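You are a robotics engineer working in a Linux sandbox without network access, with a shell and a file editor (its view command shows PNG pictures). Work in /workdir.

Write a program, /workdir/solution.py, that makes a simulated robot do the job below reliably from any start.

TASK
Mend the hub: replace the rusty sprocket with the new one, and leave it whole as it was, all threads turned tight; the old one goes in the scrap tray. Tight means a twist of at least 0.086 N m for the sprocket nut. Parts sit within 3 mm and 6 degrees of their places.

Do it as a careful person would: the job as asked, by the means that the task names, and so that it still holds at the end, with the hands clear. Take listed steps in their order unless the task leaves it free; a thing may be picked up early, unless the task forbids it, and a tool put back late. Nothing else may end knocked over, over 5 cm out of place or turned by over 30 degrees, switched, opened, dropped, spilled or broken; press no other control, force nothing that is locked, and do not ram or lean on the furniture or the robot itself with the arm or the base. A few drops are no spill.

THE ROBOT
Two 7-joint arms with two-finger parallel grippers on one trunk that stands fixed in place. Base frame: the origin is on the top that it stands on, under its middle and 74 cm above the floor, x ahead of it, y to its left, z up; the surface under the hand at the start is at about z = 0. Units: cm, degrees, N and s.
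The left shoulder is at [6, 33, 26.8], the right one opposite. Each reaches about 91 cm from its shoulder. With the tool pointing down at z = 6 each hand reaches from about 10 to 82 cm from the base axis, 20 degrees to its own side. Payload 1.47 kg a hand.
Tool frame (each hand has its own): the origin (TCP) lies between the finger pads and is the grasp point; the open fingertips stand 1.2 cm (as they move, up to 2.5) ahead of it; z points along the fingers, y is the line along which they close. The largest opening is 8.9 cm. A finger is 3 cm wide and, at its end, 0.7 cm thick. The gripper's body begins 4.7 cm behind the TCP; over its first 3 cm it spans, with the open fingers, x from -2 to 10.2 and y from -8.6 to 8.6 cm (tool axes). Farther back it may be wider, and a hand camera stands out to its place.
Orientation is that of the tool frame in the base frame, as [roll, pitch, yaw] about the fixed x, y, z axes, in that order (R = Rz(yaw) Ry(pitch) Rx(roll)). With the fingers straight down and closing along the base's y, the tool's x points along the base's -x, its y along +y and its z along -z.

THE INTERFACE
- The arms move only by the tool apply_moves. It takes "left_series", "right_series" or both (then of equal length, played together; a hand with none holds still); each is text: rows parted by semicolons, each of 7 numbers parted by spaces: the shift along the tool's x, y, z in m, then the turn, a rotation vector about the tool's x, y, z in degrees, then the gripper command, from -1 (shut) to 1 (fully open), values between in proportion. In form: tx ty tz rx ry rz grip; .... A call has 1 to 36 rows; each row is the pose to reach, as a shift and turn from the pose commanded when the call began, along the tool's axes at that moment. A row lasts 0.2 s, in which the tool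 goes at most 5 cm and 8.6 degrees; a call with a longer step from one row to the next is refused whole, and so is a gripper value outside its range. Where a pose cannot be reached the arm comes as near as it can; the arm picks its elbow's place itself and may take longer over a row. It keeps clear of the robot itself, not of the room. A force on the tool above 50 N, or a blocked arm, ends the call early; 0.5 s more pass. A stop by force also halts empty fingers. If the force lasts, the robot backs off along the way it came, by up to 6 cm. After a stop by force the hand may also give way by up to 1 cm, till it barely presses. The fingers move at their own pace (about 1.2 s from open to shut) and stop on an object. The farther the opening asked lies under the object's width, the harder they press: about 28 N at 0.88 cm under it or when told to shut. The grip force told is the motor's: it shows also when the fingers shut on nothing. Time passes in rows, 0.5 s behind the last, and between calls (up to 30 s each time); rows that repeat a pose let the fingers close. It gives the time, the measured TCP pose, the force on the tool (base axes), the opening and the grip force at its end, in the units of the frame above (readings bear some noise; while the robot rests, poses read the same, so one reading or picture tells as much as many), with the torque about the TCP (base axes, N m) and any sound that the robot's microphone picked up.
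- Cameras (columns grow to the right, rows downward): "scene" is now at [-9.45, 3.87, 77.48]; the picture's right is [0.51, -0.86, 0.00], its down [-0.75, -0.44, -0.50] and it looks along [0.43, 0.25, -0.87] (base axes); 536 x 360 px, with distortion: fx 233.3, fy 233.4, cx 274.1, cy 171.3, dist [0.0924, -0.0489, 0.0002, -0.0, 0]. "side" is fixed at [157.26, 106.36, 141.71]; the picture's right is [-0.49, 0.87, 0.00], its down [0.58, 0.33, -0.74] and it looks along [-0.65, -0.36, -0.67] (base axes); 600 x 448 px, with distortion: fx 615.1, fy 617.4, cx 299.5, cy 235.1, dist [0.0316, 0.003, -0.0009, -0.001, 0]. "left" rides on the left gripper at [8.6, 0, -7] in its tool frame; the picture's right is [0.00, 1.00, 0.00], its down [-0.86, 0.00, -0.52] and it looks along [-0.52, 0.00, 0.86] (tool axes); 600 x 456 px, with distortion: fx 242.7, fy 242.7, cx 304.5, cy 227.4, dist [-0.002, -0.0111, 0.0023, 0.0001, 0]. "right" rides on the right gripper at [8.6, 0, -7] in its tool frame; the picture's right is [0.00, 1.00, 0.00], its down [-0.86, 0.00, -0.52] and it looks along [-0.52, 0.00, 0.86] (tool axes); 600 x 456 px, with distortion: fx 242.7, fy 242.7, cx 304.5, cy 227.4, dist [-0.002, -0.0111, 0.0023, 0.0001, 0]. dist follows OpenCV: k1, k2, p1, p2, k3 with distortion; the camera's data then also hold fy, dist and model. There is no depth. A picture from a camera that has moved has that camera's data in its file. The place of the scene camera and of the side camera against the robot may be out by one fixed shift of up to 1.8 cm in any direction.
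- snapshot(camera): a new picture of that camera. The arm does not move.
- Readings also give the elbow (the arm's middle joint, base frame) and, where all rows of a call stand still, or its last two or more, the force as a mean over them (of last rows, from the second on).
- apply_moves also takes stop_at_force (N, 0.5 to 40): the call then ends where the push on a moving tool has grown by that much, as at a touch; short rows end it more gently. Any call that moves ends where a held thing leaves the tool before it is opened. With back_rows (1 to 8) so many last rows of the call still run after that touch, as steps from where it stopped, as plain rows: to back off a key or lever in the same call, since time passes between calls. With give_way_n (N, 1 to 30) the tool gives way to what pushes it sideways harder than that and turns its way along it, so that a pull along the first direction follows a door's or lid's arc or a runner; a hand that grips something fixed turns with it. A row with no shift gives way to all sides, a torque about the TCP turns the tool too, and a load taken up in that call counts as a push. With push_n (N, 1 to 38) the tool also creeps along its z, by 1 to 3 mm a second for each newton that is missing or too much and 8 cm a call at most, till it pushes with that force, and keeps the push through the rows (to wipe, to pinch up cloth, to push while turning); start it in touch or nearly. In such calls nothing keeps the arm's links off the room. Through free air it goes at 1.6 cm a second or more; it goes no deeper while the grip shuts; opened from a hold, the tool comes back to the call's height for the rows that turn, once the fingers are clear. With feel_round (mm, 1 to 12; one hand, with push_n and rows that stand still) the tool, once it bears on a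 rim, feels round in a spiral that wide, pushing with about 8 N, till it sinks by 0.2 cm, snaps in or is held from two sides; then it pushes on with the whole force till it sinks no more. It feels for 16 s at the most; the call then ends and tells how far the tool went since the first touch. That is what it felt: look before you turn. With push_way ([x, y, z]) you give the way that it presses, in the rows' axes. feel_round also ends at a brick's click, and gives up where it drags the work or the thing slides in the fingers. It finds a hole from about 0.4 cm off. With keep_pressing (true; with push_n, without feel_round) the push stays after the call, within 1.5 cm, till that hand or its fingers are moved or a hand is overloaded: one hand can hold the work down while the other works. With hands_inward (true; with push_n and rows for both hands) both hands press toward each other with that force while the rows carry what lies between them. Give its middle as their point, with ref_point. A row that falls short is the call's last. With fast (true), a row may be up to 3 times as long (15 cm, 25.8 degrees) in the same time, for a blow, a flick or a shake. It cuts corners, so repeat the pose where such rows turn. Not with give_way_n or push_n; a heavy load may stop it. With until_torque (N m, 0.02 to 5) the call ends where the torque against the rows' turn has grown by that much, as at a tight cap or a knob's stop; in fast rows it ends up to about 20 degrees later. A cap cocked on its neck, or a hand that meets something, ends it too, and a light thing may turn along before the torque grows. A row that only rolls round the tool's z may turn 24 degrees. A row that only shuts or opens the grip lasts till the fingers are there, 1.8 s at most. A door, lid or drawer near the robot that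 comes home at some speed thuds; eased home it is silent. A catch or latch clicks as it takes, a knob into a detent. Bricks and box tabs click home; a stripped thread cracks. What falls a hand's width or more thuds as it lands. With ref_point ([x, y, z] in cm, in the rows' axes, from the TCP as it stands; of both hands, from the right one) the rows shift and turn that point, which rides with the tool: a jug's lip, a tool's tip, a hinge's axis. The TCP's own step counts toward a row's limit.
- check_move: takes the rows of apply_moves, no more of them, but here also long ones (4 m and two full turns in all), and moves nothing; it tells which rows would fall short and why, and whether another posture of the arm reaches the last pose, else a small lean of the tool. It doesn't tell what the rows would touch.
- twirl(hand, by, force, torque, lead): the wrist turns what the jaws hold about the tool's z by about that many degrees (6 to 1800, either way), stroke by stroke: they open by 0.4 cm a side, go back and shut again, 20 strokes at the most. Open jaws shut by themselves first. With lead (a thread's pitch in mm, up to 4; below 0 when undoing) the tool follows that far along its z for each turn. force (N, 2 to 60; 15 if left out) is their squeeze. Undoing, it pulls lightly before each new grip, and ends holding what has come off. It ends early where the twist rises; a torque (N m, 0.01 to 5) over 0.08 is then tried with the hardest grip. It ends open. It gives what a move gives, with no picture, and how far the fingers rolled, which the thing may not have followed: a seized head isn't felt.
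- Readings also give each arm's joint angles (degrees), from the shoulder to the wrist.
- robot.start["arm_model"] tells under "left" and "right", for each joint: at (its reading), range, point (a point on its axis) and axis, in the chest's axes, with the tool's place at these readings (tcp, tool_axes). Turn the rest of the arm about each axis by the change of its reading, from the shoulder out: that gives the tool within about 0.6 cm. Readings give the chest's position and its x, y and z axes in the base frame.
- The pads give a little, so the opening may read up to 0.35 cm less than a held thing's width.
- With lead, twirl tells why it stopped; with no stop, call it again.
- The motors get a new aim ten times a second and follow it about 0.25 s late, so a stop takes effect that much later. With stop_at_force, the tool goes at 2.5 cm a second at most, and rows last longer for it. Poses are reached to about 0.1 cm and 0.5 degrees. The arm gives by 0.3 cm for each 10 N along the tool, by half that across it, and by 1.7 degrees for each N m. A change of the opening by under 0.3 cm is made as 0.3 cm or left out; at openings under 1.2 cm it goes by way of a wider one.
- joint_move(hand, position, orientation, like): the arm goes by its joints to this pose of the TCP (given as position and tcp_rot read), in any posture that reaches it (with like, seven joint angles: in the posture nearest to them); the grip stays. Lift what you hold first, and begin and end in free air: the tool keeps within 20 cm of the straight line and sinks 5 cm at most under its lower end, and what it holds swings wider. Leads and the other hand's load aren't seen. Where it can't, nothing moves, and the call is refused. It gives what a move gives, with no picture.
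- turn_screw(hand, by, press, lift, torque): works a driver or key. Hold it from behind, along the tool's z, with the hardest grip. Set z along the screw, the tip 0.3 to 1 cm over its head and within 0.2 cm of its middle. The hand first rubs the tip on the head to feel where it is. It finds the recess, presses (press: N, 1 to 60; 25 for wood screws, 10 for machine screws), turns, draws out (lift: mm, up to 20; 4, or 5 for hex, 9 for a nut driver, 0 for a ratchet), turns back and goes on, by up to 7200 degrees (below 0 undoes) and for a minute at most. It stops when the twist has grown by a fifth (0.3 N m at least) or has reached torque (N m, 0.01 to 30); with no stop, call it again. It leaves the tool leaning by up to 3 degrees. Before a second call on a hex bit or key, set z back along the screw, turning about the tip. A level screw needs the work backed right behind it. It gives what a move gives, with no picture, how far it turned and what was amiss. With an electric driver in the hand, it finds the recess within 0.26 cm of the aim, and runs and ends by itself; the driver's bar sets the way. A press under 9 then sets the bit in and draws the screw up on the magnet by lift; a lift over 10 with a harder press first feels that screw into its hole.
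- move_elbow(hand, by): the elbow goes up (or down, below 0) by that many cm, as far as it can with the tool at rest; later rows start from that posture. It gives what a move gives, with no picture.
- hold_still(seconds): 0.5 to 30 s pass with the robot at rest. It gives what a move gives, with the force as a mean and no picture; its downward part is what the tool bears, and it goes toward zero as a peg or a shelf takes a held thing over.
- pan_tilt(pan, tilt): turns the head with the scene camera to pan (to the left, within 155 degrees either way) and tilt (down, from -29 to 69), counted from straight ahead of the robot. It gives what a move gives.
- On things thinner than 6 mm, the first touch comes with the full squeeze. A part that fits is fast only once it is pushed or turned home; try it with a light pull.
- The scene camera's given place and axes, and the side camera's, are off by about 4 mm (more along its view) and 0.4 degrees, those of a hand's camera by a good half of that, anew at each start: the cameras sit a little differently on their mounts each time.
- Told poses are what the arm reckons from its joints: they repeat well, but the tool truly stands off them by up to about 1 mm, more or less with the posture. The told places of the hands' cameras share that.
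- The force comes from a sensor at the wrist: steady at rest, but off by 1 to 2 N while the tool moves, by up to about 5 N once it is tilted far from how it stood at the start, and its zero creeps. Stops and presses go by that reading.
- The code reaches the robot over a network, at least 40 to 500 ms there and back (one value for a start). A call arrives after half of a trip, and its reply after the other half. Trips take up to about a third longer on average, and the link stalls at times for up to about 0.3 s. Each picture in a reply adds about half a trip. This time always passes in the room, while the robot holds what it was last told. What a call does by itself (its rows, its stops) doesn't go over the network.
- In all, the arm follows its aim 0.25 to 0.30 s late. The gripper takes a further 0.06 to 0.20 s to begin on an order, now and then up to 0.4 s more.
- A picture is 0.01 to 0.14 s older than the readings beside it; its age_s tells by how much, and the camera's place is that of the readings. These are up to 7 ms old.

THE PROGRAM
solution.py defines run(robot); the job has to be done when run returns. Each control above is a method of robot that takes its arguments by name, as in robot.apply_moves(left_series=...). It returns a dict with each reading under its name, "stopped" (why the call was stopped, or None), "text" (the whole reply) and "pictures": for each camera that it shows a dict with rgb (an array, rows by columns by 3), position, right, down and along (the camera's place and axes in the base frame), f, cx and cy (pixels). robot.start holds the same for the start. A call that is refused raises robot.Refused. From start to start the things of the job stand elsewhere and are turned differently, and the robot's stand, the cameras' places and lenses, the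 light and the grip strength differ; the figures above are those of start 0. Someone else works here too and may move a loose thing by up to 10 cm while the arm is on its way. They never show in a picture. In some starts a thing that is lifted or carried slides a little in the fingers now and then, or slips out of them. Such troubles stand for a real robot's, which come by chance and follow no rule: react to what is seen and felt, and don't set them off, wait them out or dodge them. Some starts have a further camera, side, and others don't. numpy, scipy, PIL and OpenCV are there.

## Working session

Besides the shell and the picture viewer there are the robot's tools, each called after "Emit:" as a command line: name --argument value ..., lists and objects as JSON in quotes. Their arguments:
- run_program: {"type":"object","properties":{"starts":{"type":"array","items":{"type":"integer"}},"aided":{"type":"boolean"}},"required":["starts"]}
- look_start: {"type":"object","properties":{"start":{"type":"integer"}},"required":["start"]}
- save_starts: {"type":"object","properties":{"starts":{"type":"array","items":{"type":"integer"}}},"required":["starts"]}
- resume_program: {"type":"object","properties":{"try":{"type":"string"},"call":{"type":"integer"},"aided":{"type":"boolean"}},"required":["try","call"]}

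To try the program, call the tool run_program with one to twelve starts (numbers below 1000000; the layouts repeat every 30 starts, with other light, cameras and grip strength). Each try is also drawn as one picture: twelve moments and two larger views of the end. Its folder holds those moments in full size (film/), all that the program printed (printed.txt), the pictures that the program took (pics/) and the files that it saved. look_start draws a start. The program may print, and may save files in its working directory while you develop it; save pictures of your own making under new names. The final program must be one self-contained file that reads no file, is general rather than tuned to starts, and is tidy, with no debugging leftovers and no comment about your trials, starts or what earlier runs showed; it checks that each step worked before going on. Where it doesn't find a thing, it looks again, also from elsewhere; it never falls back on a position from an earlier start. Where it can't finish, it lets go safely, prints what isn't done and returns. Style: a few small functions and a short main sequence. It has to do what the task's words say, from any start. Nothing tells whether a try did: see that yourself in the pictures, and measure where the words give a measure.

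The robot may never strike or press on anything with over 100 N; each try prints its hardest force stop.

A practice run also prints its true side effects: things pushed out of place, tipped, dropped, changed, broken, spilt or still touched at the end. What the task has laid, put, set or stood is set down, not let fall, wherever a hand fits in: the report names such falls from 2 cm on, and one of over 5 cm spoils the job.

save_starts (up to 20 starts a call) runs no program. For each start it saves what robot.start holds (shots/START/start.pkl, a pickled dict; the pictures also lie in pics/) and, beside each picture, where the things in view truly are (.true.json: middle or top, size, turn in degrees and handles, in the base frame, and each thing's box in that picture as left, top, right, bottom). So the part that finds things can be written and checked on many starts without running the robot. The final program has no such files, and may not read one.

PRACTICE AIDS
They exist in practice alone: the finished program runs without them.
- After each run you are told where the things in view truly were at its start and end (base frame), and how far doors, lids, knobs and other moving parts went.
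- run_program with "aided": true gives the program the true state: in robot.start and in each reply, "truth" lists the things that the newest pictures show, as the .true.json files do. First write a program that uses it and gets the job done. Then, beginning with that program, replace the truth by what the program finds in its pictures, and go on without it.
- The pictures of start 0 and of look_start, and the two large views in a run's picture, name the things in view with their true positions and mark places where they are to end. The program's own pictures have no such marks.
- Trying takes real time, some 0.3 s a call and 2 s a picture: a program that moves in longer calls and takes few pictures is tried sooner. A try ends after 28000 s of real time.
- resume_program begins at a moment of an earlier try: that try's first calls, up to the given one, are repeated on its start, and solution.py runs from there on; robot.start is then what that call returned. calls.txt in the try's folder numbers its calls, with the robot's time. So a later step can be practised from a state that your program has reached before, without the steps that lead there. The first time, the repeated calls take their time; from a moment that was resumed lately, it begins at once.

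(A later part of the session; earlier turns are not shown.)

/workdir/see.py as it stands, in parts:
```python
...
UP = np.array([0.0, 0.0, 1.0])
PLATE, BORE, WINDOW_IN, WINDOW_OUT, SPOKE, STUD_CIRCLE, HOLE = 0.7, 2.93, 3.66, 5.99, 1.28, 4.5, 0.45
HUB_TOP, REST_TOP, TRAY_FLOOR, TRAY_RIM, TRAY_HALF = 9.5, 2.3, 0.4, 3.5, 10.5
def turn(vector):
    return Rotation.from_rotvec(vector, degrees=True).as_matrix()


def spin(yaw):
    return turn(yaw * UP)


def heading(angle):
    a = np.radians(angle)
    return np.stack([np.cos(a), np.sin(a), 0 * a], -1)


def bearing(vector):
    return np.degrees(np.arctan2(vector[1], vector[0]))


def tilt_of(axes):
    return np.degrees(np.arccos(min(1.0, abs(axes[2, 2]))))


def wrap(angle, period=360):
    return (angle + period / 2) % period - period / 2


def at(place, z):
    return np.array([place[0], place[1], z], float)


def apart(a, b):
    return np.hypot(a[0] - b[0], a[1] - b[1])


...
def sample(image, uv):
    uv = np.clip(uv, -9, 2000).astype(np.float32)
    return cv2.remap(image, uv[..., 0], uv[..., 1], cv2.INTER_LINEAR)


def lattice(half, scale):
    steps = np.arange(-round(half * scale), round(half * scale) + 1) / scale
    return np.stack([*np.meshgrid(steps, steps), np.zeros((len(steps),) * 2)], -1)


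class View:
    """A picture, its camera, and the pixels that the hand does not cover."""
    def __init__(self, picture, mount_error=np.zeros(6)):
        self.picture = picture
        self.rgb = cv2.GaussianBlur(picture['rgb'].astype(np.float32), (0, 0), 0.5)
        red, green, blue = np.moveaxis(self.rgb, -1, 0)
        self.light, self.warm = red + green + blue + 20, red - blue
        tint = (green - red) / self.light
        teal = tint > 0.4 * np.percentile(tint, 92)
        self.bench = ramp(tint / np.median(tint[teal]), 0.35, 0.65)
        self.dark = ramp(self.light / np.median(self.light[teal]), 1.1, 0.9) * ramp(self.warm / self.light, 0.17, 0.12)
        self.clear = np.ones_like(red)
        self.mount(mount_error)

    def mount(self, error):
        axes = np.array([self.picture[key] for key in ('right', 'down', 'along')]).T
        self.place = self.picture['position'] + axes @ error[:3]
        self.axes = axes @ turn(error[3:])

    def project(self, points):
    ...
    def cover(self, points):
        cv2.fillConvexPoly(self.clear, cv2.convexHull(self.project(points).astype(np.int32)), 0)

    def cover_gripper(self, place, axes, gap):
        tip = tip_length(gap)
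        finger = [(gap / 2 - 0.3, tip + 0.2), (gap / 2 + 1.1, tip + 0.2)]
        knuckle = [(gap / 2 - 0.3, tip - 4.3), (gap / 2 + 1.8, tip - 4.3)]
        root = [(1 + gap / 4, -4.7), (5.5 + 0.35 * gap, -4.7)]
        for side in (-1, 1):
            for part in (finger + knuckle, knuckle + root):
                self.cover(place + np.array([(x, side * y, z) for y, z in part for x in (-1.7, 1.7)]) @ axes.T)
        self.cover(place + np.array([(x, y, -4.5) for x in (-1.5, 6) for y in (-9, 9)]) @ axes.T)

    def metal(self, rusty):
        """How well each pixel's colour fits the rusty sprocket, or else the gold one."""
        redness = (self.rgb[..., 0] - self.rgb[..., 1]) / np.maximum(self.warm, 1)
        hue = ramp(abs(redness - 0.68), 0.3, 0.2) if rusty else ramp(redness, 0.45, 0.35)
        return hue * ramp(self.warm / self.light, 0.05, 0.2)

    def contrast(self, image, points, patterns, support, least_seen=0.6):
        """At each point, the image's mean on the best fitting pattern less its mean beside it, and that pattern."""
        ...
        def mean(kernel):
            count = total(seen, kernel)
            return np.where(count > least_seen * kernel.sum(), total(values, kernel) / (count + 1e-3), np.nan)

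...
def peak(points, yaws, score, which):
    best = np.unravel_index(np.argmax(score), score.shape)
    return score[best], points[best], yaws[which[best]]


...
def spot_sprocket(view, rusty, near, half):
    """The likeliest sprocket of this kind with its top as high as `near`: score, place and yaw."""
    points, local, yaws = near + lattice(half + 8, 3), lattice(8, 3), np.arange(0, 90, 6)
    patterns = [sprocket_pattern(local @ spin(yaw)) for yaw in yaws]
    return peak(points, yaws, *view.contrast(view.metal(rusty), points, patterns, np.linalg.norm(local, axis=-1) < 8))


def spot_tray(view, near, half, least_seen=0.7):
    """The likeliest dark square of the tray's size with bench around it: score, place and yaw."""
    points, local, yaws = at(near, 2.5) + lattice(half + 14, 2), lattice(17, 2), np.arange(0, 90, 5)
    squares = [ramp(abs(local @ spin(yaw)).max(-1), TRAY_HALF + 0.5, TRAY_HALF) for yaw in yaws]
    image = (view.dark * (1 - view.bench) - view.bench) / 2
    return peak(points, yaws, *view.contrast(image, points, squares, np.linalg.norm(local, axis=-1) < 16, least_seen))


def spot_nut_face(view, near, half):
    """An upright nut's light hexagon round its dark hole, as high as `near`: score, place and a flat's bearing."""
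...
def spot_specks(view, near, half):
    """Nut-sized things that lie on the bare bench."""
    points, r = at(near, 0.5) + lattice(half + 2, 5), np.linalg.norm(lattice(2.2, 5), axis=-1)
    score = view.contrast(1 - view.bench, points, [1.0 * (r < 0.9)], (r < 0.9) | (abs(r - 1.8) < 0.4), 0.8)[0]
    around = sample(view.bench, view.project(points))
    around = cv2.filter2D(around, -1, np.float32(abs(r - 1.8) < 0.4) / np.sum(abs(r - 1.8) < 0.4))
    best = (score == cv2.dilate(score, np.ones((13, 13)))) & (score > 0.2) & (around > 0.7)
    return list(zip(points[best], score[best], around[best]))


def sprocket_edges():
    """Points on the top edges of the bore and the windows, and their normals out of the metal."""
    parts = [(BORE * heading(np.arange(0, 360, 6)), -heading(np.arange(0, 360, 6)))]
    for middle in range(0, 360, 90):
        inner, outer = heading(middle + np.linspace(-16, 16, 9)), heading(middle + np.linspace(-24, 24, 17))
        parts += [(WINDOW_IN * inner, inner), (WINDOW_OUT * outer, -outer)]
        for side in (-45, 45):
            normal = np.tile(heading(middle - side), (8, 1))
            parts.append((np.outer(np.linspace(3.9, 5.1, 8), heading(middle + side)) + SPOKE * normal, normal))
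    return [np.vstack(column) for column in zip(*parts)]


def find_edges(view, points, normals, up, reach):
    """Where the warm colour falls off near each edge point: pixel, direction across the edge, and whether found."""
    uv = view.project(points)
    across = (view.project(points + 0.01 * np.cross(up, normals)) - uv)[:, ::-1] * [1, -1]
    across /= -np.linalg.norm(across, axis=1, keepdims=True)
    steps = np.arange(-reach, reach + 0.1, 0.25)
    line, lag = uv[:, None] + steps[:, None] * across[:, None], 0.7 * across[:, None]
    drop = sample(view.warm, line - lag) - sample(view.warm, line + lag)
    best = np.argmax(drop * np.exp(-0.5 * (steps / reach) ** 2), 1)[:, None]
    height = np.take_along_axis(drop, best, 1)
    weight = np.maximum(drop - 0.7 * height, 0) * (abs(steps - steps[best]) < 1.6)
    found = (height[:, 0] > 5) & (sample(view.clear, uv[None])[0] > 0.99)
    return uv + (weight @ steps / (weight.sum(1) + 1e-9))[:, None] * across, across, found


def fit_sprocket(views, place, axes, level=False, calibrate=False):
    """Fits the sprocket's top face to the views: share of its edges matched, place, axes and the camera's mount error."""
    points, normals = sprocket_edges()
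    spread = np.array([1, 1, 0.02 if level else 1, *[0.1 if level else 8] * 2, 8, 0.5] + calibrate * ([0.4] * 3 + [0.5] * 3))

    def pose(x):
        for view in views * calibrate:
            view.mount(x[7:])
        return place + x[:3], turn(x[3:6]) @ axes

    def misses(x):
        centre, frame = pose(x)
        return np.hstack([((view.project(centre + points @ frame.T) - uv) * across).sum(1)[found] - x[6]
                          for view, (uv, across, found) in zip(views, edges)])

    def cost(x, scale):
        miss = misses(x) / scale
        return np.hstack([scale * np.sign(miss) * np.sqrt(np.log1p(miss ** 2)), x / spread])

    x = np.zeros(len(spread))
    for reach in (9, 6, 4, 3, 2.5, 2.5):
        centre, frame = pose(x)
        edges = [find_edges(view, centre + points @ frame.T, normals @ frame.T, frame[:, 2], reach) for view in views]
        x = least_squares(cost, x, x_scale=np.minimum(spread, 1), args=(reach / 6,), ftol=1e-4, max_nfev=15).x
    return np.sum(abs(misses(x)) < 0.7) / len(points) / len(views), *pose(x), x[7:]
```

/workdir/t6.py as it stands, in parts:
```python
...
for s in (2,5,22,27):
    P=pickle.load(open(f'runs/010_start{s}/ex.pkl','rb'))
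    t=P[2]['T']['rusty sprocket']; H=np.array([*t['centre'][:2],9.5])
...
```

```bash
cd /workdir; python - <<'E'
s=open('see.py').read()
s=s.replace("""    return peak(points, yaws, *view.contrast(view.metal(rusty), points, patterns, np.linalg.norm(local, axis=-1) < 8))
""","""    disc = np.linalg.norm(local, axis=-1) < 8
    return peak(points, yaws, *view.contrast(view.metal(rusty), points, patterns, disc, 0.4))
""")
s=s.replace("""    return np.sum(abs(misses(x)) < 0.7) / len(points) / len(views), *pose(x), x[7:]
""","""    centre, frame = pose(x)
    in_sight = sum(sample(view.clear, view.project(centre + points @ frame.T)[None]).sum() for view in views)
    return np.sum(abs(misses(x)) < 0.8) / max(in_sight, len(views) * len(points) / 2), centre, frame, x[7:]
""")
s=s.replace("return list(zip(points[best], score[best], around[best]))","return list(points[best])")
open('see.py','w').write(s)
E
cat > act.py <<'E'


FLIP = np.diag([-1.0, 1.0, -1.0])
OPEN, ROUND_SPROCKET, ROUND_NUT, SHUT = 8.88, 8.3, 2.3, 0.0
TRAVEL, SURVEY = 16.0, 35.0
OVER_SPROCKET, OVER_NUT, NUT_HEIGHT, FLATS = 1.1, 2.8, 1.0, 1.27
STUD_TOP, THREAD_START, PITCH, STROKE, TIGHT = 10.7, 10.3, 0.125, 240, 0.086


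class Trouble(Exception):
    """A step that could not be done."""


def tool_axes(pose):
    return turn([pose[4], pose[5], 0]) @ spin(pose[3]) @ FLIP


class Hand:
    """One arm. Its poses are [x, y, z, yaw, lean about x, lean about y, opening], with the yaw unwrapped."""

    def __init__(self, robot, side):
        self.robot, self.side, self.reading = robot, side, robot.start
        self.shoulder = np.array([6.0, 33.0 if side == 'left' else -33.0, 0.0])
        self.mount_error = np.zeros(6)
        self.aim = np.array([*self.place, self.easy_yaw(self.place, self.yaw, 360), 0, 0, OPEN])

    def read(self, name):
        return np.array(self.reading[f'{self.side}_{name}'], float)

    @property
    def place(self):
        return self.read('position')

    @property
    def axes(self):
        return Rotation.from_euler('xyz', self.read('tcp_rot'), degrees=True).as_matrix()

    @property
    def yaw(self):
        return bearing(-self.axes[:, 0])

    @property
    def gap(self):
        return float(self.read('finger_gap'))

    def easy_yaw(self, place, yaw=None, period=360):
        """The yaw at mid-travel of the wrist, or the nearest to it that equals `yaw` up to whole periods."""
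        middle = bearing(place - self.shoulder) - 180
        return middle if yaw is None else middle + wrap(yaw - middle, period)

    def play(self, poses, **options):
        """Runs through the poses in one call; tells whether it was stopped."""
        origin, axes = self.aim[:3], tool_axes(self.aim)
        rows = [[*(pose[:3] - origin) @ axes / 100,
                 *Rotation.from_matrix(axes.T @ tool_axes(pose)).as_rotvec(degrees=True),
                 2 * pose[6] / OPEN - 1] for pose in poses]
        series = '; '.join(' '.join(f'{value:.5f}' for value in row) for row in rows)
        self.reading = self.robot.apply_moves(**{f'{self.side}_series': series}, **options)
        stopped, end = bool(self.reading['stopped']), poses[-1].copy()
        if stopped:
            end[:6] = self.reached_on(self.aim, end)[:6]
        dbg_play(self, end, options)  #D
        if np.linalg.norm(self.place - end[:3]) > 0.5:
            end[:3] = self.place
        if abs(wrap(self.yaw - end[3])) > 3:
            end[3] += wrap(self.yaw - end[3])
        self.aim = end
        return stopped

    def reached_on(self, start, end):
        """The pose between start and end that is nearest to where the tool stands."""
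        poses = np.linspace(start, end, 400)
        return poses[np.argmin(np.linalg.norm(poses[:, :3] - self.place, axis=1) + abs(wrap(poses[:, 3] - self.yaw)) / 10)]

    def path(self, start, place=None, yaw=None, lean=None, step=4.0, roll=8.0):
        end = start.copy()
        for part, value in ((slice(0, 3), place), (3, yaw), (slice(4, 6), lean)):
            end[part] = end[part] if value is None else value
        change = end - start
        count = max(np.linalg.norm(change[:3]) / step, np.linalg.norm(change[3:6]) / roll, 1)
        return list(np.linspace(start, end, int(np.ceil(count - 1e-6)) + 1)[1:])

    def move(self, place=None, yaw=None, lean=None, step=4.0, roll=8.0, **options):
        """Goes in a straight line; tells whether it was stopped."""
        poses = self.path(self.aim, place, yaw, lean, step, roll)
        poses.append(poses[-1])
        return any(self.play(poses[first:first + 20], **options) for first in range(0, len(poses), 20))

    def travel(self, place, yaw=None, lean=(0, 0)):
        """Goes up, across above the hub's height, and down; tells whether it was stopped."""
        height = max(TRAVEL, self.aim[2], place[2])
        if apart(place, self.aim) > 3 and self.aim[2] < height - 0.7 and self.move(at(self.aim, height)):
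            return True
        yaw = self.easy_yaw(place) if yaw is None else yaw
        if apart(place, self.aim) > 3 and place[2] < height - 0.7 and self.move(at(place, height), yaw, lean):
            return True
        return self.move(place, yaw, lean)

    def feel(self, z, force=3.0, step=0.1):
        """Goes straight up or down to z; tells whether something held it back."""
        return self.move(at(self.aim, z), step=step, stop_at_force=force)

    def grip(self, opening):
        self.play([np.append(self.aim[:6], opening)])

    def regrip(self, place, yaw):
        """Lets go of the nut, rolls to this yaw and takes it again."""
        poses = [np.append(self.aim[:6], ROUND_NUT)]
        poses += self.path(poses[-1], yaw=yaw, roll=23.5)
        poses += self.path(poses[-1], place)
        self.play(poses + [np.append(poses[-1][:6], SHUT)])

    def settle(self, goal, measure=None):
        """Brings the TCP, or the held point that `measure` gives, right to the goal, always arriving from above."""
        for _ in range(5):
            miss = goal - (measure() if measure else self.place)
            log('settle', miss, level=2)  #D
            if np.hypot(*miss[:2]) < 0.03 and abs(miss[2]) < 0.12:
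                break
            self.arrive(self.aim[:3] + miss)

    def arrive(self, place, yaw=None, lean=None):
        poses = self.path(self.aim, place + 1.5 * UP, yaw, lean)
        poses += self.path(poses[-1], place, step=0.5)
        self.play(poses + poses[-1:])

    def look(self):
        view = View(self.robot.snapshot(camera=self.side)['pictures'][self.side], self.mount_error)
        view.cover_gripper(self.place, self.axes, self.gap)
        dbg_look(self)  #D
        return view

    def twist(self):
        """The torque about the vertical, as a mean over a few readings at rest."""
        return np.mean([self.robot.hold_still(seconds=0.5)[f'{self.side}_moment'][2] for _ in range(4)])

    def park(self):
        outward = heading(bearing(self.aim[:3] - self.shoulder))
        self.move(at(self.aim, 45))
        self.move(at(self.shoulder + 24 * outward, 58))


def head_views(robot):
    """Scene pictures with the head turned one way after another."""
    for pan in (0, 45, -45):
        robot.pan_tilt(pan=pan, tilt=58)
        yield View(robot.snapshot(camera='scene')['pictures']['scene'])


def find_hub(robot):
    views = (View(robot.start['pictures'][camera]) for camera in ('scene', 'left', 'right'))
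    for view in itertools.chain(views, head_views(robot)):
        score, place, _ = spot_sprocket(view, True, np.array([35.0, 0.0, HUB_TOP]), 50)
        if score > 0.35:
            return place
    raise Trouble('the hub was not found')


class Job:
    """The working hand and what is known about the bench."""

    def __init__(self, hand, hub):
        self.hand, self.hub = hand, hub

    def survey(self):
        """Looks round from above the hub for the tray, the new sprocket and room for the nuts."""
        hand, views = self.hand, []
        middle = hand.easy_yaw(self.hub)
        way = np.sign(hand.aim[3] - middle) or 1
        for roll in (135, 45, -45, -135):
            hand.travel(at(self.hub, SURVEY), middle + way * roll)
            views.append(hand.look())
        score, self.hub, self.hub_yaw = best_of(spot_sprocket(view, True, self.hub, 6) for view in views)
        if score < 0.35:
            raise Trouble('the rusty sprocket was not seen on the hub')
        self.calibrate(way)
        for view in views:
            view.mount(hand.mount_error)
        tray = best_of(spot_tray(view, self.hub, 45) for view in views)
        new = best_of(spot_sprocket(view, False, at(self.hub, REST_TOP), 45) for view in views)
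        log('tray', tray, T('scrap'), 'new', new, T('new sprocket'))  #D
        if tray[0] < 0.6 or new[0] < 0.4:
            raise Trouble('the scrap tray or the new sprocket was not found')
        self.tray, self.new = tray[1], new[1]
        self.spots = self.room_for_nuts(views)

    def calibrate(self, way):
        """Finds the hub's exact place together with the camera's place on the hand, from views all round."""
        hand, views = self.hand, []
        for roll, aside, z in ((-135, 0, 23), (-135, 3, 15.5), (-45, -3, 15.5), (45, 3, 15.5), (135, -3, 15.5), (0, 0, 14.5)):
            yaw = hand.easy_yaw(self.hub) + way * roll
            hand.move(at(self.hub, z) + aside * heading(yaw + 90), yaw)
            views.append(hand.look())
        share, self.hub, axes, hand.mount_error = fit_sprocket(views, self.hub, spin(self.hub_yaw), True, True)
        self.hub_yaw = bearing(axes[:, 0])
        log('hub', share, self.hub, self.hub_yaw, hand.mount_error, T('rusty'))  #D
        if share < 0.4:
            raise Trouble('the hub could not be measured')
        self.studs = [self.hub + STUD_CIRCLE * heading(self.hub_yaw + angle) for angle in (45, 225, 135, 315)]

    def room_for_nuts(self, views):
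        """Four places on the bare bench near the hub, in easy reach and clear of anything tall."""
        def distance(place):
            return np.hypot(*np.moveaxis(points - place, -1, 0)[:2])

        def clearance(mask):
            return cv2.distanceTransform(cv2.medianBlur(np.uint8(mask), 3), cv2.DIST_L2, 5)

        points = at(self.hub, 0) + lattice(55, 1)
        bare = np.max([sample(view.bench * view.clear, view.project(points)) for view in views], 0) > 0.5
        low = ((distance(self.tray) < 16) | (distance(self.new) < 12)) & (distance(self.hub) > 12)
        reach = distance(self.hand.shoulder)
        score = (np.minimum(np.minimum(clearance(bare) + 5, clearance(bare | low)), 14) - distance(self.hub) / 5
                 - np.maximum(abs(reach - 40) - 16, 0))
        spots = []
        for _ in range(4):
            best = np.unravel_index(np.argmax(score), score.shape)
            spots.append(points[best])
            log('spot', points[best], clearance(bare)[best], clearance(bare | low)[best], distance(self.hub)[best], reach[best], level=1)  #D
            score[distance(points[best]) < 5] = -np.inf
        dbg_save('map', (bare, low, spots, self.hub))  #D
        return spots

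    def take_flats(self, place, yaw):
        """Grips the nut across two flats, within 30 degrees of this yaw; gives the yaw that fits."""
        gaps = {}
        for shift in (0, 30, 15, -15):
            self.hand.regrip(place, yaw + shift)
            gaps[shift] = self.hand.gap
            if self.hand.gap < FLATS:
                break
        else:
            self.hand.regrip(place, yaw + min(gaps, key=gaps.get))
        if len(gaps) > 1: log('flats', gaps, level=1)  #D
        if not 0.9 < self.hand.gap < 1.8:
            raise Trouble('there is no nut between the fingers')
        return self.hand.aim[3]

    def reach_nut(self, stud, yaw):
        """Lowers the open fingers round a nut that sits on the sprocket; gives the centred aim."""
        hand = self.hand
        hand.travel(at(stud, TRAVEL), yaw)
        hand.grip(ROUND_NUT)
        hand.settle(at(stud, HUB_TOP + OVER_NUT + 1.2))
        if hand.feel(HUB_TOP + OVER_NUT, force=5, step=0.3):
            raise Trouble('the fingers do not go round a nut')
        return hand.aim[:3].copy()

    def on_thread(self):
        """Pulls lightly at the held nut."""
        return self.hand.feel(self.hand.aim[2] + 0.7, force=4, step=0.07)

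    def undo_nut(self, stud):
        hand = self.hand
        middle = hand.easy_yaw(stud) - STROKE / 2
        yaw = middle + wrap(self.hub_yaw - middle, 30) - 15
        place = self.reach_nut(stud, yaw)
        for stroke in range(14):
            yaw = middle + wrap(self.take_flats(place, yaw) - middle, 60)
            place = place + UP * PITCH * STROKE / 360 * (place[2] < THREAD_START + OVER_NUT - 0.05)
            hand.move(place, hand.aim[3] + STROKE, roll=23.5)
            log('undo', stroke, hand.gap, hand.read('contact_force'), level=2)  #D
            if stroke >= 6 and not self.on_thread():
                log('off after', stroke + 1, hand.gap, hand.read('contact_force'), level=1)  #D
                return
        raise Trouble('a nut does not come off')

    def set_nut_down(self, spot):
        """Stands the held nut on the bench; tells whether it got there."""
        hand = self.hand
        if hand.travel(at(spot, OVER_NUT + 2.5), hand.easy_yaw(spot, hand.aim[3], 60)) or hand.gap < 0.8:
            log('NUT LOST on the way to the bench', hand.place); dbg_truth(hand)  #D
            hand.grip(ROUND_NUT)
            return False
        log('in hand', self.nut_in_hand(), level=2)  #D
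        hand.move(at(spot, OVER_NUT + 0.7), step=1, stop_at_force=4) or hand.feel(OVER_NUT - 0.35)
        log('set down at', hand.place, level=2)  #D
        hand.grip(ROUND_NUT)
        hand.move(at(hand.aim, 8))
        return True

    def nut_in_hand(self):
        """The held nut's top face in the tool frame."""
        hand = self.hand
        score, face, _ = spot_nut_face(hand.look(), hand.place + hand.axes[:, 2] * (OVER_NUT - NUT_HEIGHT), 1.2)
        log('face', score, level=3)  #D
        return (face - hand.place) @ hand.axes

    def find_nut(self, spot):
        """The loose nut nearest to where one was left; looks all round the hub if need be."""
        hand = self.hand
        outward = bearing(self.hub - hand.shoulder)
        around = [(self.hub, TRAVEL + 6, roll) for roll in (135, 45, -45, -135)]
        for place, z, roll in [(spot, 10, 0), (spot, TRAVEL + 4, 120), (spot, TRAVEL + 4, -120)] + around:
            hand.travel(at(place, z), hand.easy_yaw(place) + roll)
            specks = spot_specks(hand.look(), place, z + 10)
            if specks:
                return min(specks, key=lambda speck: apart(speck, spot))
        raise Trouble('a nut was not found')

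    def pick_nut(self, spot):
        """Takes a nut from the bench by its flats; gives its place in the hand, or None."""
        hand = self.hand
        hand.grip(ROUND_NUT)
        speck = self.find_nut(spot)
        hand.travel(at(speck, OVER_NUT + 2))
        score, face, flat = spot_nut_face(hand.look(), at(speck, NUT_HEIGHT), 1.5)
        log('nut', score, face, flat, level=1)  #D
        if score < 0.35:
            dbg_truth(hand)  #D
            return None
        hand.move(at(face, OVER_NUT + 2), hand.easy_yaw(face, flat + 90, 60))
        hand.settle(at(face, OVER_NUT + 1))
        if hand.feel(OVER_NUT, force=4, step=0.25):
            return None
        hand.grip(SHUT)
        hand.move(at(hand.aim, OVER_NUT + 0.6))
        return self.nut_in_hand() if 0.9 < hand.gap < FLATS + 0.1 else None

    def start_nut(self, stud, spot):
        """Fetches a nut and sets it over the stud's end, down to where the thread begins."""
        hand = self.hand
        for attempt in range(6):
            held = self.pick_nut(spot)
            log('picked', held, hand.gap, level=1)  #D
            if held is None:
                continue
            above = at(stud, STUD_TOP + OVER_NUT + 0.5)
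            if hand.travel(above + UP, hand.easy_yaw(stud) + STROKE / 2) or hand.gap < 0.8:
                log('NUT LOST on the way to the hub', hand.place); dbg_truth(hand)  #D
                continue
            now = self.nut_in_hand()
            if np.linalg.norm(now - held) > 0.08:
                log('NUT SLID', held, now); dbg_truth(hand)  #D
                self.set_nut_down(spot)
                continue
            for offset in [0 * UP, *(0.1 * heading(np.arange(0, 360, 90))), *(0.2 * heading(np.arange(30, 390, 60)))]:
                hand.settle(above + offset - UP * held[2], lambda: hand.place + hand.axes @ now)
                hand.feel(THREAD_START + OVER_NUT - 0.25, step=0.07)
                log('nut down', offset[:2], hand.place[2], level=1)  #D
                if hand.place[2] < STUD_TOP + OVER_NUT - 0.25:
                    return
            self.set_nut_down(spot)
        raise Trouble('a nut does not go on its stud')

    def run_nut_down(self, stud):
        hand = self.hand
        middle, place = hand.easy_yaw(stud) + STROKE / 2, hand.aim[:3] - 0.08 * UP
        yaw = hand.aim[3]
        for stroke in range(16):
            if stroke:
                yaw = middle + wrap(self.take_flats(place, yaw) - middle, 60)
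            place = at(place, max(place[2] - PITCH * STROKE / 360, HUB_TOP + OVER_NUT))
            snug = hand.move(place, hand.aim[3] - STROKE, roll=23.5, until_torque=0.1)
            log('on', stroke, hand.gap, hand.read('contact_force'), hand.read('moment')[2], level=2)  #D
            if stroke == 1 and not self.on_thread():
                raise Trouble('a nut does not catch its thread')
            if snug and stroke > 5:
                log('snug', stroke, hand.aim[3] - yaw, hand.read('moment')[2], hand.gap, level=1)  #D
                hand.grip(ROUND_NUT)
                return hand.aim[3]
        raise Trouble('a nut does not run down')

    def tighten(self, stud, flat):
        """Turns the nut on, a little at a time, till it bears the twist asked for with some to spare."""
        hand = self.hand
        place = self.reach_nut(stud, hand.easy_yaw(stud, flat, 60) + 60)
        zero = hand.twist()
        self.take_flats(place, hand.aim[3])
        seen = []  #D
        for _ in range(40):
            hand.move(yaw=hand.aim[3] - 3)
            seen.append(round(hand.read('moment')[2] - zero, 2))  #D
            if hand.read('moment')[2] - zero > 1.5 * TIGHT and hand.twist() - zero > 1.4 * TIGHT:
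                log('tight', np.array(seen), hand.gap)  #D
                hand.grip(ROUND_NUT)
                return
        log('not tight', np.array(seen))  #D
        raise Trouble('a nut does not get tight')

    def locate_sprocket(self, rusty, near, half):
        """A sprocket's top face as seen from where the hand stands: place and axes, or None."""
        view = self.hand.look()
        score, place, yaw = best_of(spot_sprocket(view, rusty, at(near, z), half) for z in {near[2], PLATE, REST_TOP})
        share, place, axes, _ = fit_sprocket([view], place, spin(yaw))
        log('locate', score, share, place, tilt_of(axes), level=2)  #D
        return (place, axes) if score > 0.3 and share > 0.45 else None

    def sprocket_in_hand(self):
        """The held sprocket's top face: place and axes, or None."""
        hand = self.hand
        if not 6.8 < hand.gap < 8:
            return None
        view, place = hand.look(), hand.place + hand.axes[:, 2] * OVER_SPROCKET
        for pitch in (0, 10, -10, 20, -20, 32, -32):
            share, centre, axes, _ = fit_sprocket([view], place, hand.axes @ turn([0, pitch, 0]) @ FLIP)
            log('held', pitch, share, (centre - hand.place) @ hand.axes, tilt_of(axes), level=2)  #D
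            if share > 0.5:
                return centre, axes
        return None

    def pick_sprocket(self, rusty, near):
        """Takes a sprocket by two opposite windows and lifts it; tells whether it is in the hand."""
        hand = self.hand
        hand.grip(ROUND_SPROCKET)
        hand.travel(at(near, max(TRAVEL + 2, near[2] + 9)))
        height, found = 9, self.locate_sprocket(rusty, near, 18)
        for _ in range(6):
            if not found:
                return False
            place, axes = found
            if height < 4 and apart(place, hand.place) < 0.2:
                break
            height = 3.6 if apart(place, hand.place) < 2 else 9
            outward = place - hand.shoulder
            lean = np.clip(2.5 * (20 - np.hypot(*outward[:2])), 0, 9) * (place[2] < 5) * heading(bearing(outward) + 90)[:2]
            hand.travel(place + height * UP, hand.easy_yaw(place, bearing(axes[:, 0]), 90), lean)
            found = self.locate_sprocket(rusty, place, 12)
        hand.settle(place + UP * (OVER_SPROCKET + 1.5))
        if hand.feel(place[2] + OVER_SPROCKET + 0.026 * np.hypot(*lean), force=5, step=0.25):
            log('sprocket grasp stopped at', hand.place, place)  #D
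            if hand.place[2] > place[2] + OVER_SPROCKET + 0.3:
                return False
        hand.grip(SHUT)
        log('gripped', hand.gap, hand.read('contact_force'), level=1)  #D
        return 6.8 < hand.gap < 8 and not hand.feel(hand.aim[2] + 3.6, force=15, step=0.4)

    def level_sprocket(self, goal, yaw=None):
        """Brings the held sprocket level to the goal, and to this yaw up to quarter turns; tells whether it is held."""
        hand = self.hand
        for _ in range(6):
            held = self.sprocket_in_hand()
            if not held:
                return False
            place, axes = held
            lean = np.degrees(np.cross(axes[:, 2], UP))
            twist = 0 if yaw is None else wrap(yaw - bearing(axes[:, 0]), 90)
            log('level', goal - place, lean, twist, level=2)  #D
            if apart(goal, place) < 0.03 and abs(goal[2] - place[2]) < 0.15 and abs(twist) < 0.3 and np.linalg.norm(lean) < 0.8:
                break
            arm = turn(lean + twist * UP) @ (hand.place - place)
            hand.arrive(hand.aim[:3] + goal + arm - hand.place, hand.aim[3] + twist, hand.aim[4:6] + lean[:2])
        return True

    def scrap_old_sprocket(self):
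        hand, near = self.hand, self.hub
        for attempt in range(4):
            if not self.pick_sprocket(True, near):
                log('OLD not picked'); dbg_truth(hand)  #D
                continue
            for _ in range(4):
                if hand.travel(at(self.tray, 11), hand.easy_yaw(self.tray, hand.aim[3], 90), hand.aim[4:6]):
                    break
                view = hand.look()
                view.cover(hand.place + hand.axes[:, 2] * 1.4 + 8 * heading(np.arange(0, 360, 15)))
                score, tray, _ = spot_tray(view, self.tray, 13, 0.08)
                log('tray', score, tray, level=1)  #D
                moved, self.tray = apart(tray, self.tray), tray
                if moved < 1.2:
                    break
            if self.level_sprocket(at(self.tray, TRAY_RIM + 2)):
                hand.feel(hand.aim[2] - TRAY_RIM - 2 + TRAY_FLOOR + PLATE - 0.4, force=4, step=0.25)
                log('in tray at', hand.place, level=1)  #D
                hand.grip(ROUND_SPROCKET)
                hand.move(at(hand.aim, TRAVEL))
                found = self.locate_sprocket(True, at(self.tray, TRAY_FLOOR + PLATE), 8)
                log('old', found and found[0], T('rusty'))  #D
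                if found:
                    return
            log('OLD LOST'); dbg_truth(hand)  #D
            near = at(hand.place, PLATE)
        raise Trouble('the rusty sprocket is not in the tray')

    def fit_new_sprocket(self):
        hand, near = self.hand, self.new
        for attempt in range(4):
            if not self.pick_sprocket(False, near):
                log('NEW not picked'); dbg_truth(hand)  #D
                continue
            above = at(self.hub, STUD_TOP + PLATE + 0.45)
            if not hand.travel(at(self.hub, TRAVEL), hand.easy_yaw(self.hub, self.hub_yaw, 90), hand.aim[4:6]):
                for offset in [0 * UP, 0 * UP, *(0.07 * heading(np.arange(0, 360, 90)))]:
                    if not self.level_sprocket(above + offset, self.hub_yaw):
                        break
                    start = hand.place[2]
                    if not hand.feel(hand.aim[2] - 1.1, step=0.06):
                        hand.feel(hand.aim[2] - 1.6, force=5, step=0.15)
                    log('new down by', start - hand.place[2], offset[:2])  #D
                    if start - hand.place[2] > above[2] - HUB_TOP - 0.3:
                        hand.grip(ROUND_SPROCKET)
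                        hand.move(at(hand.aim, TRAVEL))
                        found = self.locate_sprocket(False, self.hub, 3)
                        log('new', found and (found[0] - self.hub, tilt_of(found[1])), T('new'))  #D
                        if found and np.linalg.norm(found[0] - self.hub) < 0.3:
                            return
                        break
            log('NEW LOST'); dbg_truth(hand)  #D
            near = at(hand.place, PLATE)
        raise Trouble('the new sprocket is not on the hub')


def best_of(results):
    return max(results, key=lambda result: result[0])


def run(robot):
    hub = find_hub(robot)
    hand, idle = (Hand(robot, side) for side in (('left', 'right') if hub[1] > 0 else ('right', 'left')))
    idle.park()
    job = Job(hand, hub)
    try:
        job.survey()
        for stud, spot in zip(job.studs, job.spots):
            job.undo_nut(stud)
            job.set_nut_down(spot)
        job.scrap_old_sprocket()
        job.fit_new_sprocket()
        flats = []
        for stud, spot in zip(job.studs, job.spots):
            job.start_nut(stud, spot)
            flats.append(job.run_nut_down(stud))
        for stud, flat in zip(job.studs, flats):
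            job.tighten(stud, flat)
        print('Done.')
    except Trouble as trouble:
        print('Not done:', trouble)
    hand.grip(max(hand.gap + 1, ROUND_NUT) if hand.gap < 7.8 else OPEN)
    hand.move(at(hand.aim, 28))
E
cat > dbg.py <<'E'


import pickle, time, traceback
np.set_printoptions(precision=2, suppress=True, linewidth=220)
_S = dict(t=0, n=0, truth={}, all=[], looks=[], lines=[], saved={})
def _fmt(v):
    if isinstance(v, (float, np.floating)): return '%.2f' % v
    if isinstance(v, np.ndarray): return '[' + ' '.join(_fmt(float(x)) for x in v.ravel()) + ']'
    if isinstance(v, (tuple, list)): return '(' + ' '.join(_fmt(x) for x in v) + ')'
    return str(v)
def log(*a, level=0):
    line = '%d c%d ' % (_S['t'], _S['n']) + ' '.join(_fmt(x) for x in a)
    _S['lines'].append(' ' * level + line)
    if level == 0 and (str(a[0])[:3].isupper()): print(line[:200])
def T(name):
    return [(t.get('centre') or t.get('top'), t['yaw'], t.get('tilt')) for k, t in _S['truth'].items() if k.startswith(name)][:1]
def dbg_truth(hand):
    r = hand.robot.snapshot(camera=hand.side); dbg_look(hand); r2 = hand.robot.snapshot(camera='scene')
    for t in {str(t.get('centre')): t for t in r.get('truth', []) + r2.get('truth', [])}.values():
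        if 'sprocket' in t['name']: log('   T', t['name'], t['centre'], t['yaw'], t['tilt'])
def dbg_look(hand):
    _S['looks'].append(dict(n=_S['n'], side=hand.side, tcp=hand.place, R=hand.axes, gap=hand.gap, err=hand.mount_error.copy(), truth=_S['all'], who=[f.name for f in traceback.extract_stack()[-5:-1]]))
def dbg_save(k, v): _S['saved'][k] = v
def dbg_play(hand, end, options):
    e = np.linalg.norm(hand.place - end[:3]); w = abs(wrap(hand.yaw - end[3]))
    if hand.reading['stopped']: log('stopped', hand.reading['stopped'][:70], hand.place, level=3 if options else 0)
    if e > 0.3 or w > 2: log('OFF AIM', hand.place, end, hand.yaw, hand.read('joint angles'), hand.reading['text'].split('\n')[-1][:150])
class _Robot:
    def __init__(s, r): s.r = r; s.start = r.start; s.Refused = r.Refused; s.note(r.start)
    def note(s, r):
        _S['t'] = r.get('t', _S['t'])
        if 'truth' in r and r.get('pictures'):
            _S['all'] = r['truth']
            for t in r['truth']:
                o = _S['truth'].get(t['name'])
                if o and t['name'] in ('scrap tray', 'sprocket rest', 'leaflet') and apart(o['centre'], t['centre']) > 0.5: log('MOVED', t['name'], o['centre'], t['centre'])
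                _S['truth'][t['name']] = t
        return r
    def __getattr__(s, name):
        def f(**kw):
            _S['n'] += 1
            return s.note(getattr(s.r, name)(**kw))
        return f
_run = run
def run(robot):
    t0 = time.time()
    try: _run(_Robot(robot))
    except Exception: print(traceback.format_exc()[-700:])
    finally:
        print('t', int(_S['t']), 'real', int(time.time() - t0))
        open('log.txt', 'w').write('\n'.join(_S['lines']) + '\n'); pickle.dump((_S['looks'], _S['saved']), open('looks.pkl', 'wb'))
E
cat > build.py <<'E'
import sys,re
src='import itertools\n\n'+open('see.py').read()+open('act.py').read()
if len(sys.argv)>1: src=''.join(l for l in src.splitlines(True) if not l.rstrip().endswith('#D'))
else: src+=open('dbg.py').read()
open('solution.py','w').write(src); compile(src,'solution.py','exec'); print(len(src.splitlines()),'lines')
E
python build.py; python -m pyflakes solution.py 2>/dev/null; python t6.py | head -26
```

```text
809 lines
2 hub 0.59 [-0.03  0.01 -0.  ] -0.20 cam [-0.1   0.11 -0.03  0.21  0.01  0.04] q 0.83
    new hi 0.64 [-0.03  0.03 -0.07] 0.12 tilt 0.29 q 1.00 [ 0.1  -0.04 15.63] -12.92
    new lo 0.67 [-0.11  0.05 -0.13] -0.03 tilt 0.24 q 0.95 [-0.08 -0.02  3.77] -0.17
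    held 0.53 [-0.2  -0.01  0.01] -2.54 tilt 4.38 q 0.48 [-0.06  0.02  1.08] 2.34
    held 0.61 [-0.09  0.06  0.04] 0.10 tilt 0.15 q 0.72 [ 0.05 -0.06  1.04] -0.30
    held 0.68 [-0.06 -0.01  0.07] 0.22 tilt 0.50 q 0.74 [ 0.11 -0.05  1.04] -0.32
    held 0.64 [-0.02 -0.03  0.07] 0.21 tilt 0.12 q 0.70 [ 0.05 -0.04  1.04] -0.41
    held 0.54 [-0.06 -0.01  0.07] 0.26 tilt 0.67 q 0.60 [ 0.02 -0.02  1.02] -0.47
5 hub 0.49 [ 0.   -0.03 -0.  ] 0.12 cam [ 0.09  0.21 -0.39  0.01  0.2   0.1 ] q 0.70
    new hi 0.63 [-0.03 -0.06 -0.13] 0.61 tilt 0.92 q 1.00 [ 0.04 -0.09 15.72] -5.51
    new lo 0.70 [-0.03 -0.02 -0.02] 0.63 tilt 0.48 q 1.00 [ 0.06 -0.05  3.63] -0.83
    held 0.44 [-0.04  0.    0.53] 1.45 tilt 22.19 q 0.34 [ 0.05 -0.01  0.53] -2.65
    held 0.39 [ 0.   -0.01  0.06] 13.79 tilt 0.82 q 0.33 [ 0.04 -0.01  1.01] -14.99
    held 0.46 [0.04 0.02 0.09] -0.16 tilt 0.12 q 0.54 [ 0.05 -0.02  1.  ] -0.94
    held 0.45 [-0.04  0.12 -0.01] -4.22 tilt 3.07 q 0.43 [-0.07 -0.02  1.13] 3.32
    held 0.37 [-0.05 -0.02  0.04] -0.08 tilt 0.43 q 0.67 [-0.03 -0.01  1.08] -0.82
22 hub 0.57 [-0.01  0.04  0.  ] 0.55 cam [ 0.   -0.07  0.39  0.33 -0.14 -0.05] q 0.86
    new hi 0.65 [-0.01  0.16 -0.18] 0.77 tilt 1.52 q 0.93 [ 0.14 -0.16 15.79] -32.47
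    new lo 0.67 [-0.02  0.12 -0.02] 0.72 tilt 0.40 q 0.98 [ 0.2  -0.19  3.65] -0.82
    held 0.69 [-0.03  0.09  0.05] 0.35 tilt 0.18 q 0.68 [ 0.12 -0.03  1.15] -0.45
    held 0.71 [-0.02  0.13  0.03] 0.29 tilt 0.20 q 0.80 [ 0.15 -0.01  1.15] -0.39
    held 0.74 [ 0.01 -0.01  0.03] 0.44 tilt 0.22 q 0.68 [ 0.13 -0.02  1.18] -0.54
    held 0.71 [-0.01  0.18 -0.04] 0.25 tilt 0.63 q 0.80 [ 0.16 -0.02  1.17] -0.45
    held 0.69 [-0.09  0.16  0.02] 0.23 tilt 0.70 q 0.83 [ 0.14 -0.05  1.17] -0.43
27 hub 0.56 [ 0.07  0.07 -0.  ] -0.31 cam [-0.04  0.15 -0.19  0.16 -0.04  0.01] q 0.81
    new hi 0.62 [ 0.12  0.01 -0.05] 0.15 tilt 0.77 q 1.00 [ 0.07 -0.11 15.7 ] -23.05
```

```bash
cd /workdir; cat > t7.py <<'E'
import pickle,time,re,sys
import numpy as np
src=open('see.py').read()
FLIP=np.diag([-1.,1,-1])
def variant(k,holes,reaches,mask):
    s=src.replace("sample(view.warm, line - lag) - sample(view.warm, line + lag)","sample(view.e, line - lag) - sample(view.e, line + lag)").replace("        self.clear = np.ones_like(red)","        self.clear = np.ones_like(red); self.e = red - %f * blue"%k)
    if holes: s=s.replace("        for side in (-45, 45):","        a = heading(np.arange(0, 360, 24)); parts.append((STUD_CIRCLE * heading(middle + 45) + HOLE * a, -a))\n        for side in (-45, 45):")
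    s=s.replace("(9, 6, 4, 3, 2.5, 2.5)",str(reaches))
    if not mask: s=s.replace("(gap / 2 - 0.3, tip + 0.2), (gap / 2 + 1.1, tip + 0.2)","(gap / 2 - 0.1, tip-0.4), (gap / 2 + 0.9, tip-0.4)").replace("(gap / 2 - 0.3, tip - 4.3)","(gap / 2 - 0.1, tip - 4.3)").replace("(-1.7, 1.7)","(-1.6, 1.6)")
    g={}; exec(s,g); return g
data=[]
g=variant(1,0,(9,6,4,3,2.5,2.5),1)
for s in (2,5,6,22,27):
    P=pickle.load(open(f'runs/010_start{s}/ex.pkl','rb'))
    t=P[2]['T']['rusty sprocket']; H=np.array([*t['centre'][:2],9.5])
    e=g['fit_sprocket']([g['View'](p) for p in P if p.get('name')=='cal'],H,g['spin'](t['yaw']),True,True)[3]
    data+=[(p,e) for p in P[12:15]]
for k,holes,reaches,mask in [(1,0,(9,6,4,3,2.5,2.5),1),(1,1,(9,6,4,3,2.5,2.5),1),(.6,0,(9,6,4,3,2.5,2.5),1),(.6,1,(9,6,4,3,2.5,2.5),1),(.6,1,(9,6,4,3,2.5,2.5),0),(.4,1,(9,6,4,3,2.5,2.5),0),(.6,1,(6,5,4,3,2.5,2.5),0),(.5,1,(8,8,6,4,3,2.5,2.5),0)]:
    g=variant(k,holes,reaches,mask); rng=np.random.default_rng(0); ok=[];Q=[];bad=[]
    for p,e in data:
        v=g['View'](p,e); v.cover_gripper(p['tcp'],p['R'],p['gap']); row=[]
        for amp in (0,1,1,1,2,2,2):
            q,c,R,_=g['fit_sprocket']([v],p['tcp']+p['R']@(np.array([0,0,1.07])+amp*rng.normal(0,[.1,.03,.1])),p['R']@g['turn'](amp*rng.normal(0,[.5,3,1.5]))@FLIP)
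            good=g['tilt_of'](R)<1.2 and abs(g['wrap'](g['bearing']((p['R'].T@R)[:,0]),90))<1.5
            row.append(good); (Q if good else bad).append(q)
        ok.append(row)
    ok=np.array(ok); print(k,holes,reaches,mask,'ok0 %.2f ok1 %.2f ok2 %.2f'%(ok[:,0].mean(),ok[:,1:4].mean(),ok[:,4:].mean()),'q min %.2f med %.2f'%(min(Q),np.median(Q)),'bad max %.2f'%max(bad+[0]))
E
python t7.py
```

```text
1 0 (9, 6, 4, 3, 2.5, 2.5) 1 ok0 0.67 ok1 0.69 ok2 0.53 q min 0.54 med 0.68 bad max 0.55
1 1 (9, 6, 4, 3, 2.5, 2.5) 1 ok0 0.73 ok1 0.76 ok2 0.80 q min 0.50 med 0.74 bad max 0.64
0.6 0 (9, 6, 4, 3, 2.5, 2.5) 1 ok0 0.87 ok1 0.89 ok2 0.73 q min 0.46 med 0.68 bad max 0.57
0.6 1 (9, 6, 4, 3, 2.5, 2.5) 1 ok0 1.00 ok1 0.98 ok2 0.98 q min 0.55 med 0.73 bad max 0.47
0.6 1 (9, 6, 4, 3, 2.5, 2.5) 0 ok0 1.00 ok1 1.00 ok2 0.98 q min 0.62 med 0.79 bad max 0.48
0.4 1 (9, 6, 4, 3, 2.5, 2.5) 0 ok0 1.00 ok1 1.00 ok2 0.98 q min 0.60 med 0.77 bad max 0.48
0.6 1 (6, 5, 4, 3, 2.5, 2.5) 0 ok0 1.00 ok1 1.00 ok2 0.98 q min 0.62 med 0.79 bad max 0.49
0.5 1 (8, 8, 6, 4, 3, 2.5, 2.5) 0 ok0 1.00 ok1 1.00 ok2 1.00 q min 0.62 med 0.79 bad max 0.00
```

```bash
cd /workdir; python - <<'E'
s=open('see.py').read()
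s=s.replace("drop = sample(view.warm, line - lag) - sample(view.warm, line + lag)","drop = sample(view.face, line - lag) - sample(view.face, line + lag)")
s=s.replace("        self.light, self.warm = red + green + blue + 20, red - blue\n","        self.light, self.warm, self.face = red + green + blue + 20, red - blue, red - 0.6 * blue\n")
s=s.replace("def sprocket_edges():","def sprocket_edges(holes):").replace("of the bore and the windows, and","of the bore, the windows and the stud holes, and")
s=s.replace("        for side in (-45, 45):","        if holes:\n            around = heading(np.arange(0, 360, 24))\n            parts.append((STUD_CIRCLE * heading(middle + 45) + HOLE * around, -around))\n        for side in (-45, 45):")
s=s.replace("sprocket_edges()","sprocket_edges(holes=not calibrate)")
s=s.replace("(9, 6, 4, 3, 2.5, 2.5)","(8, 8, 6, 4, 3, 2.5, 2.5)")
s=s.replace("(gap / 2 - 0.3, tip + 0.2), (gap / 2 + 1.1, tip + 0.2)","(gap / 2 - 0.1, tip - 0.3), (gap / 2 + 0.9, tip - 0.3)").replace("(gap / 2 - 0.3, tip - 4.3)","(gap / 2 - 0.1, tip - 4.3)").replace("(-1.7, 1.7)","(-1.6, 1.6)")
open('see.py','w').write(s)
E
python t6.py | grep -E "hub|held 0"; sed -i 's/red - 0.6 \* blue/red - 1.0 * blue/' see.py; python t6.py | grep hub;  sed -i 's/red - 1.0 \* blue/red - 0.6 * blue/' see.py; python build.py
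```

```text
2 hub 0.59 [-0.03  0.01 -0.  ] -0.17 cam [-0.1   0.13 -0.08  0.17  0.    0.04] q 0.61
    held 0.54 [-0.08  0.05  0.11] 0.14 tilt 0.47 q 0.67 [ 0.06 -0.03  0.98] -0.34
    held 0.62 [-0.08  0.06  0.11] 0.12 tilt 0.36 q 0.78 [ 0.06 -0.06  0.97] -0.32
    held 0.72 [-0.05 -0.    0.13] 0.19 tilt 0.28 q 0.81 [ 0.11 -0.05  0.98] -0.29
    held 0.64 [-0.01 -0.03  0.13] 0.15 tilt 0.13 q 0.78 [ 0.05 -0.04  0.98] -0.35
    held 0.53 [-0.03 -0.01  0.13] 0.18 tilt 0.13 q 0.78 [ 0.05 -0.01  0.96] -0.38
5 hub 0.49 [ 0.01 -0.04 -0.  ] 0.07 cam [ 0.09  0.26 -0.41  0.14  0.17  0.09] q 0.57
    held 0.43 [-0.05 -0.01  0.02] -0.33 tilt 0.63 q 0.59 [0.05 0.01 1.04] -0.87
    held 0.43 [-0.02  0.01  0.05] -0.51 tilt 0.24 q 0.67 [0.02 0.   1.02] -0.69
    held 0.51 [0.04 0.02 0.1 ] -0.20 tilt 0.50 q 0.73 [ 0.06 -0.02  0.99] -0.90
    held 0.43 [-0.02  0.01  0.09] -0.09 tilt 0.44 q 0.69 [0.04 0.02 1.03] -0.80
    held 0.42 [-0.06 -0.01  0.06] -0.07 tilt 0.43 q 0.77 [-0.04 -0.01  1.06] -0.83
22 hub 0.57 [-0.01  0.05  0.  ] 0.55 cam [-0.03 -0.02  0.35  0.44 -0.07 -0.01] q 0.64
    held 0.69 [-0.04  0.1   0.09] 0.32 tilt 0.21 q 0.80 [ 0.12 -0.04  1.1 ] -0.42
    held 0.72 [-0.03  0.13  0.08] 0.33 tilt 0.24 q 0.86 [ 0.14 -0.02  1.11] -0.43
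    held 0.75 [ 0.   -0.    0.08] 0.38 tilt 0.21 q 0.81 [ 0.13 -0.03  1.13] -0.48
    held 0.72 [-0.03  0.18  0.01] 0.23 tilt 0.41 q 0.86 [ 0.15 -0.03  1.12] -0.43
    held 0.69 [-0.1   0.16  0.07] 0.20 tilt 0.53 q 0.91 [ 0.13 -0.06  1.12] -0.40
27 hub 0.56 [ 0.07  0.07 -0.  ] -0.35 cam [-0.04  0.12 -0.24 -0.05 -0.04  0.01] q 0.62
    held 0.52 [ 0.   -0.01  0.08] -0.63 tilt 0.42 q 0.69 [-0.04 -0.02  1.01] -0.37
    held 0.60 [-0.06  0.    0.15] -0.69 tilt 0.16 q 0.79 [0.   0.02 1.  ] -0.31
    held 0.58 [0.01 0.05 0.1 ] 0.29 tilt 0.31 q 0.78 [-0.    0.02  1.01] -0.29
    held 0.63 [ 0.03 -0.03  0.1 ] -0.64 tilt 0.38 q 0.81 [-0.01 -0.03  1.02] -0.36
    held 0.51 [ 0.01 -0.01  0.11] -0.61 tilt 0.22 q 0.78 [-0.03 -0.01  1.01] -0.29
held 0.55 [-0.51  0.19  1.8 ] 48 [array([34.79, 17.78,  0.5 ])]
2 hub 0.59 [-0.03  0.01 -0.  ] -0.20 cam [-0.1   0.11 -0.03  0.21 -0.    0.03] q 0.83
5 hub 0.49 [ 0.   -0.03 -0.  ] 0.12 cam [ 0.09  0.21 -0.39  0.02  0.21  0.11] q 0.70
22 hub 0.57 [-0.01  0.04  0.  ] 0.55 cam [-0.   -0.07  0.39  0.33 -0.13 -0.05] q 0.85
27 hub 0.56 [ 0.07  0.07 -0.  ] -0.32 cam [-0.04  0.15 -0.2   0.16 -0.04  0.01] q 0.81
812 lines
```

```bash
cd /workdir; python - <<'E'
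s=open('see.py').read()
s=s.replace("drop = sample(view.face, line - lag) - sample(view.face, line + lag)","drop = (sample(view.rgb, line - lag) - sample(view.rgb, line + lag)) @ [1, 0, -1 if rusty else -0.6]")
s=s.replace("self.light, self.warm, self.face = red + green + blue + 20, red - blue, red - 0.6 * blue","self.light, self.warm = red + green + blue + 20, red - blue")
s=s.replace("def find_edges(view, points,","def find_edges(view, rusty, points,").replace("def fit_sprocket(views, place, axes, level=False, calibrate=False):","def fit_sprocket(views, rusty, place, axes, calibrate=False):")
s=s.replace("find_edges(view, centre +","find_edges(view, rusty, centre +").replace(" if level else"," if calibrate else")
open('see.py','w').write(s)
s=open('act.py').read()
s=s.replace("fit_sprocket(views, self.hub, spin(self.hub_yaw), True, True)","fit_sprocket(views, True, self.hub, spin(self.hub_yaw), calibrate=True)")
s=s.replace("fit_sprocket([view], place,","fit_sprocket([view], rusty, place,").replace("def sprocket_in_hand(self):","def sprocket_in_hand(self, rusty):").replace("self.sprocket_in_hand()","self.sprocket_in_hand(rusty)")
s=s.replace("def level_sprocket(self, goal,","def level_sprocket(self, rusty, goal,").replace("self.level_sprocket(at(","self.level_sprocket(True, at(").replace("self.level_sprocket(above","self.level_sprocket(False, above")
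open('act.py','w').write(s)
E
python build.py
```

```text
812 lines
```

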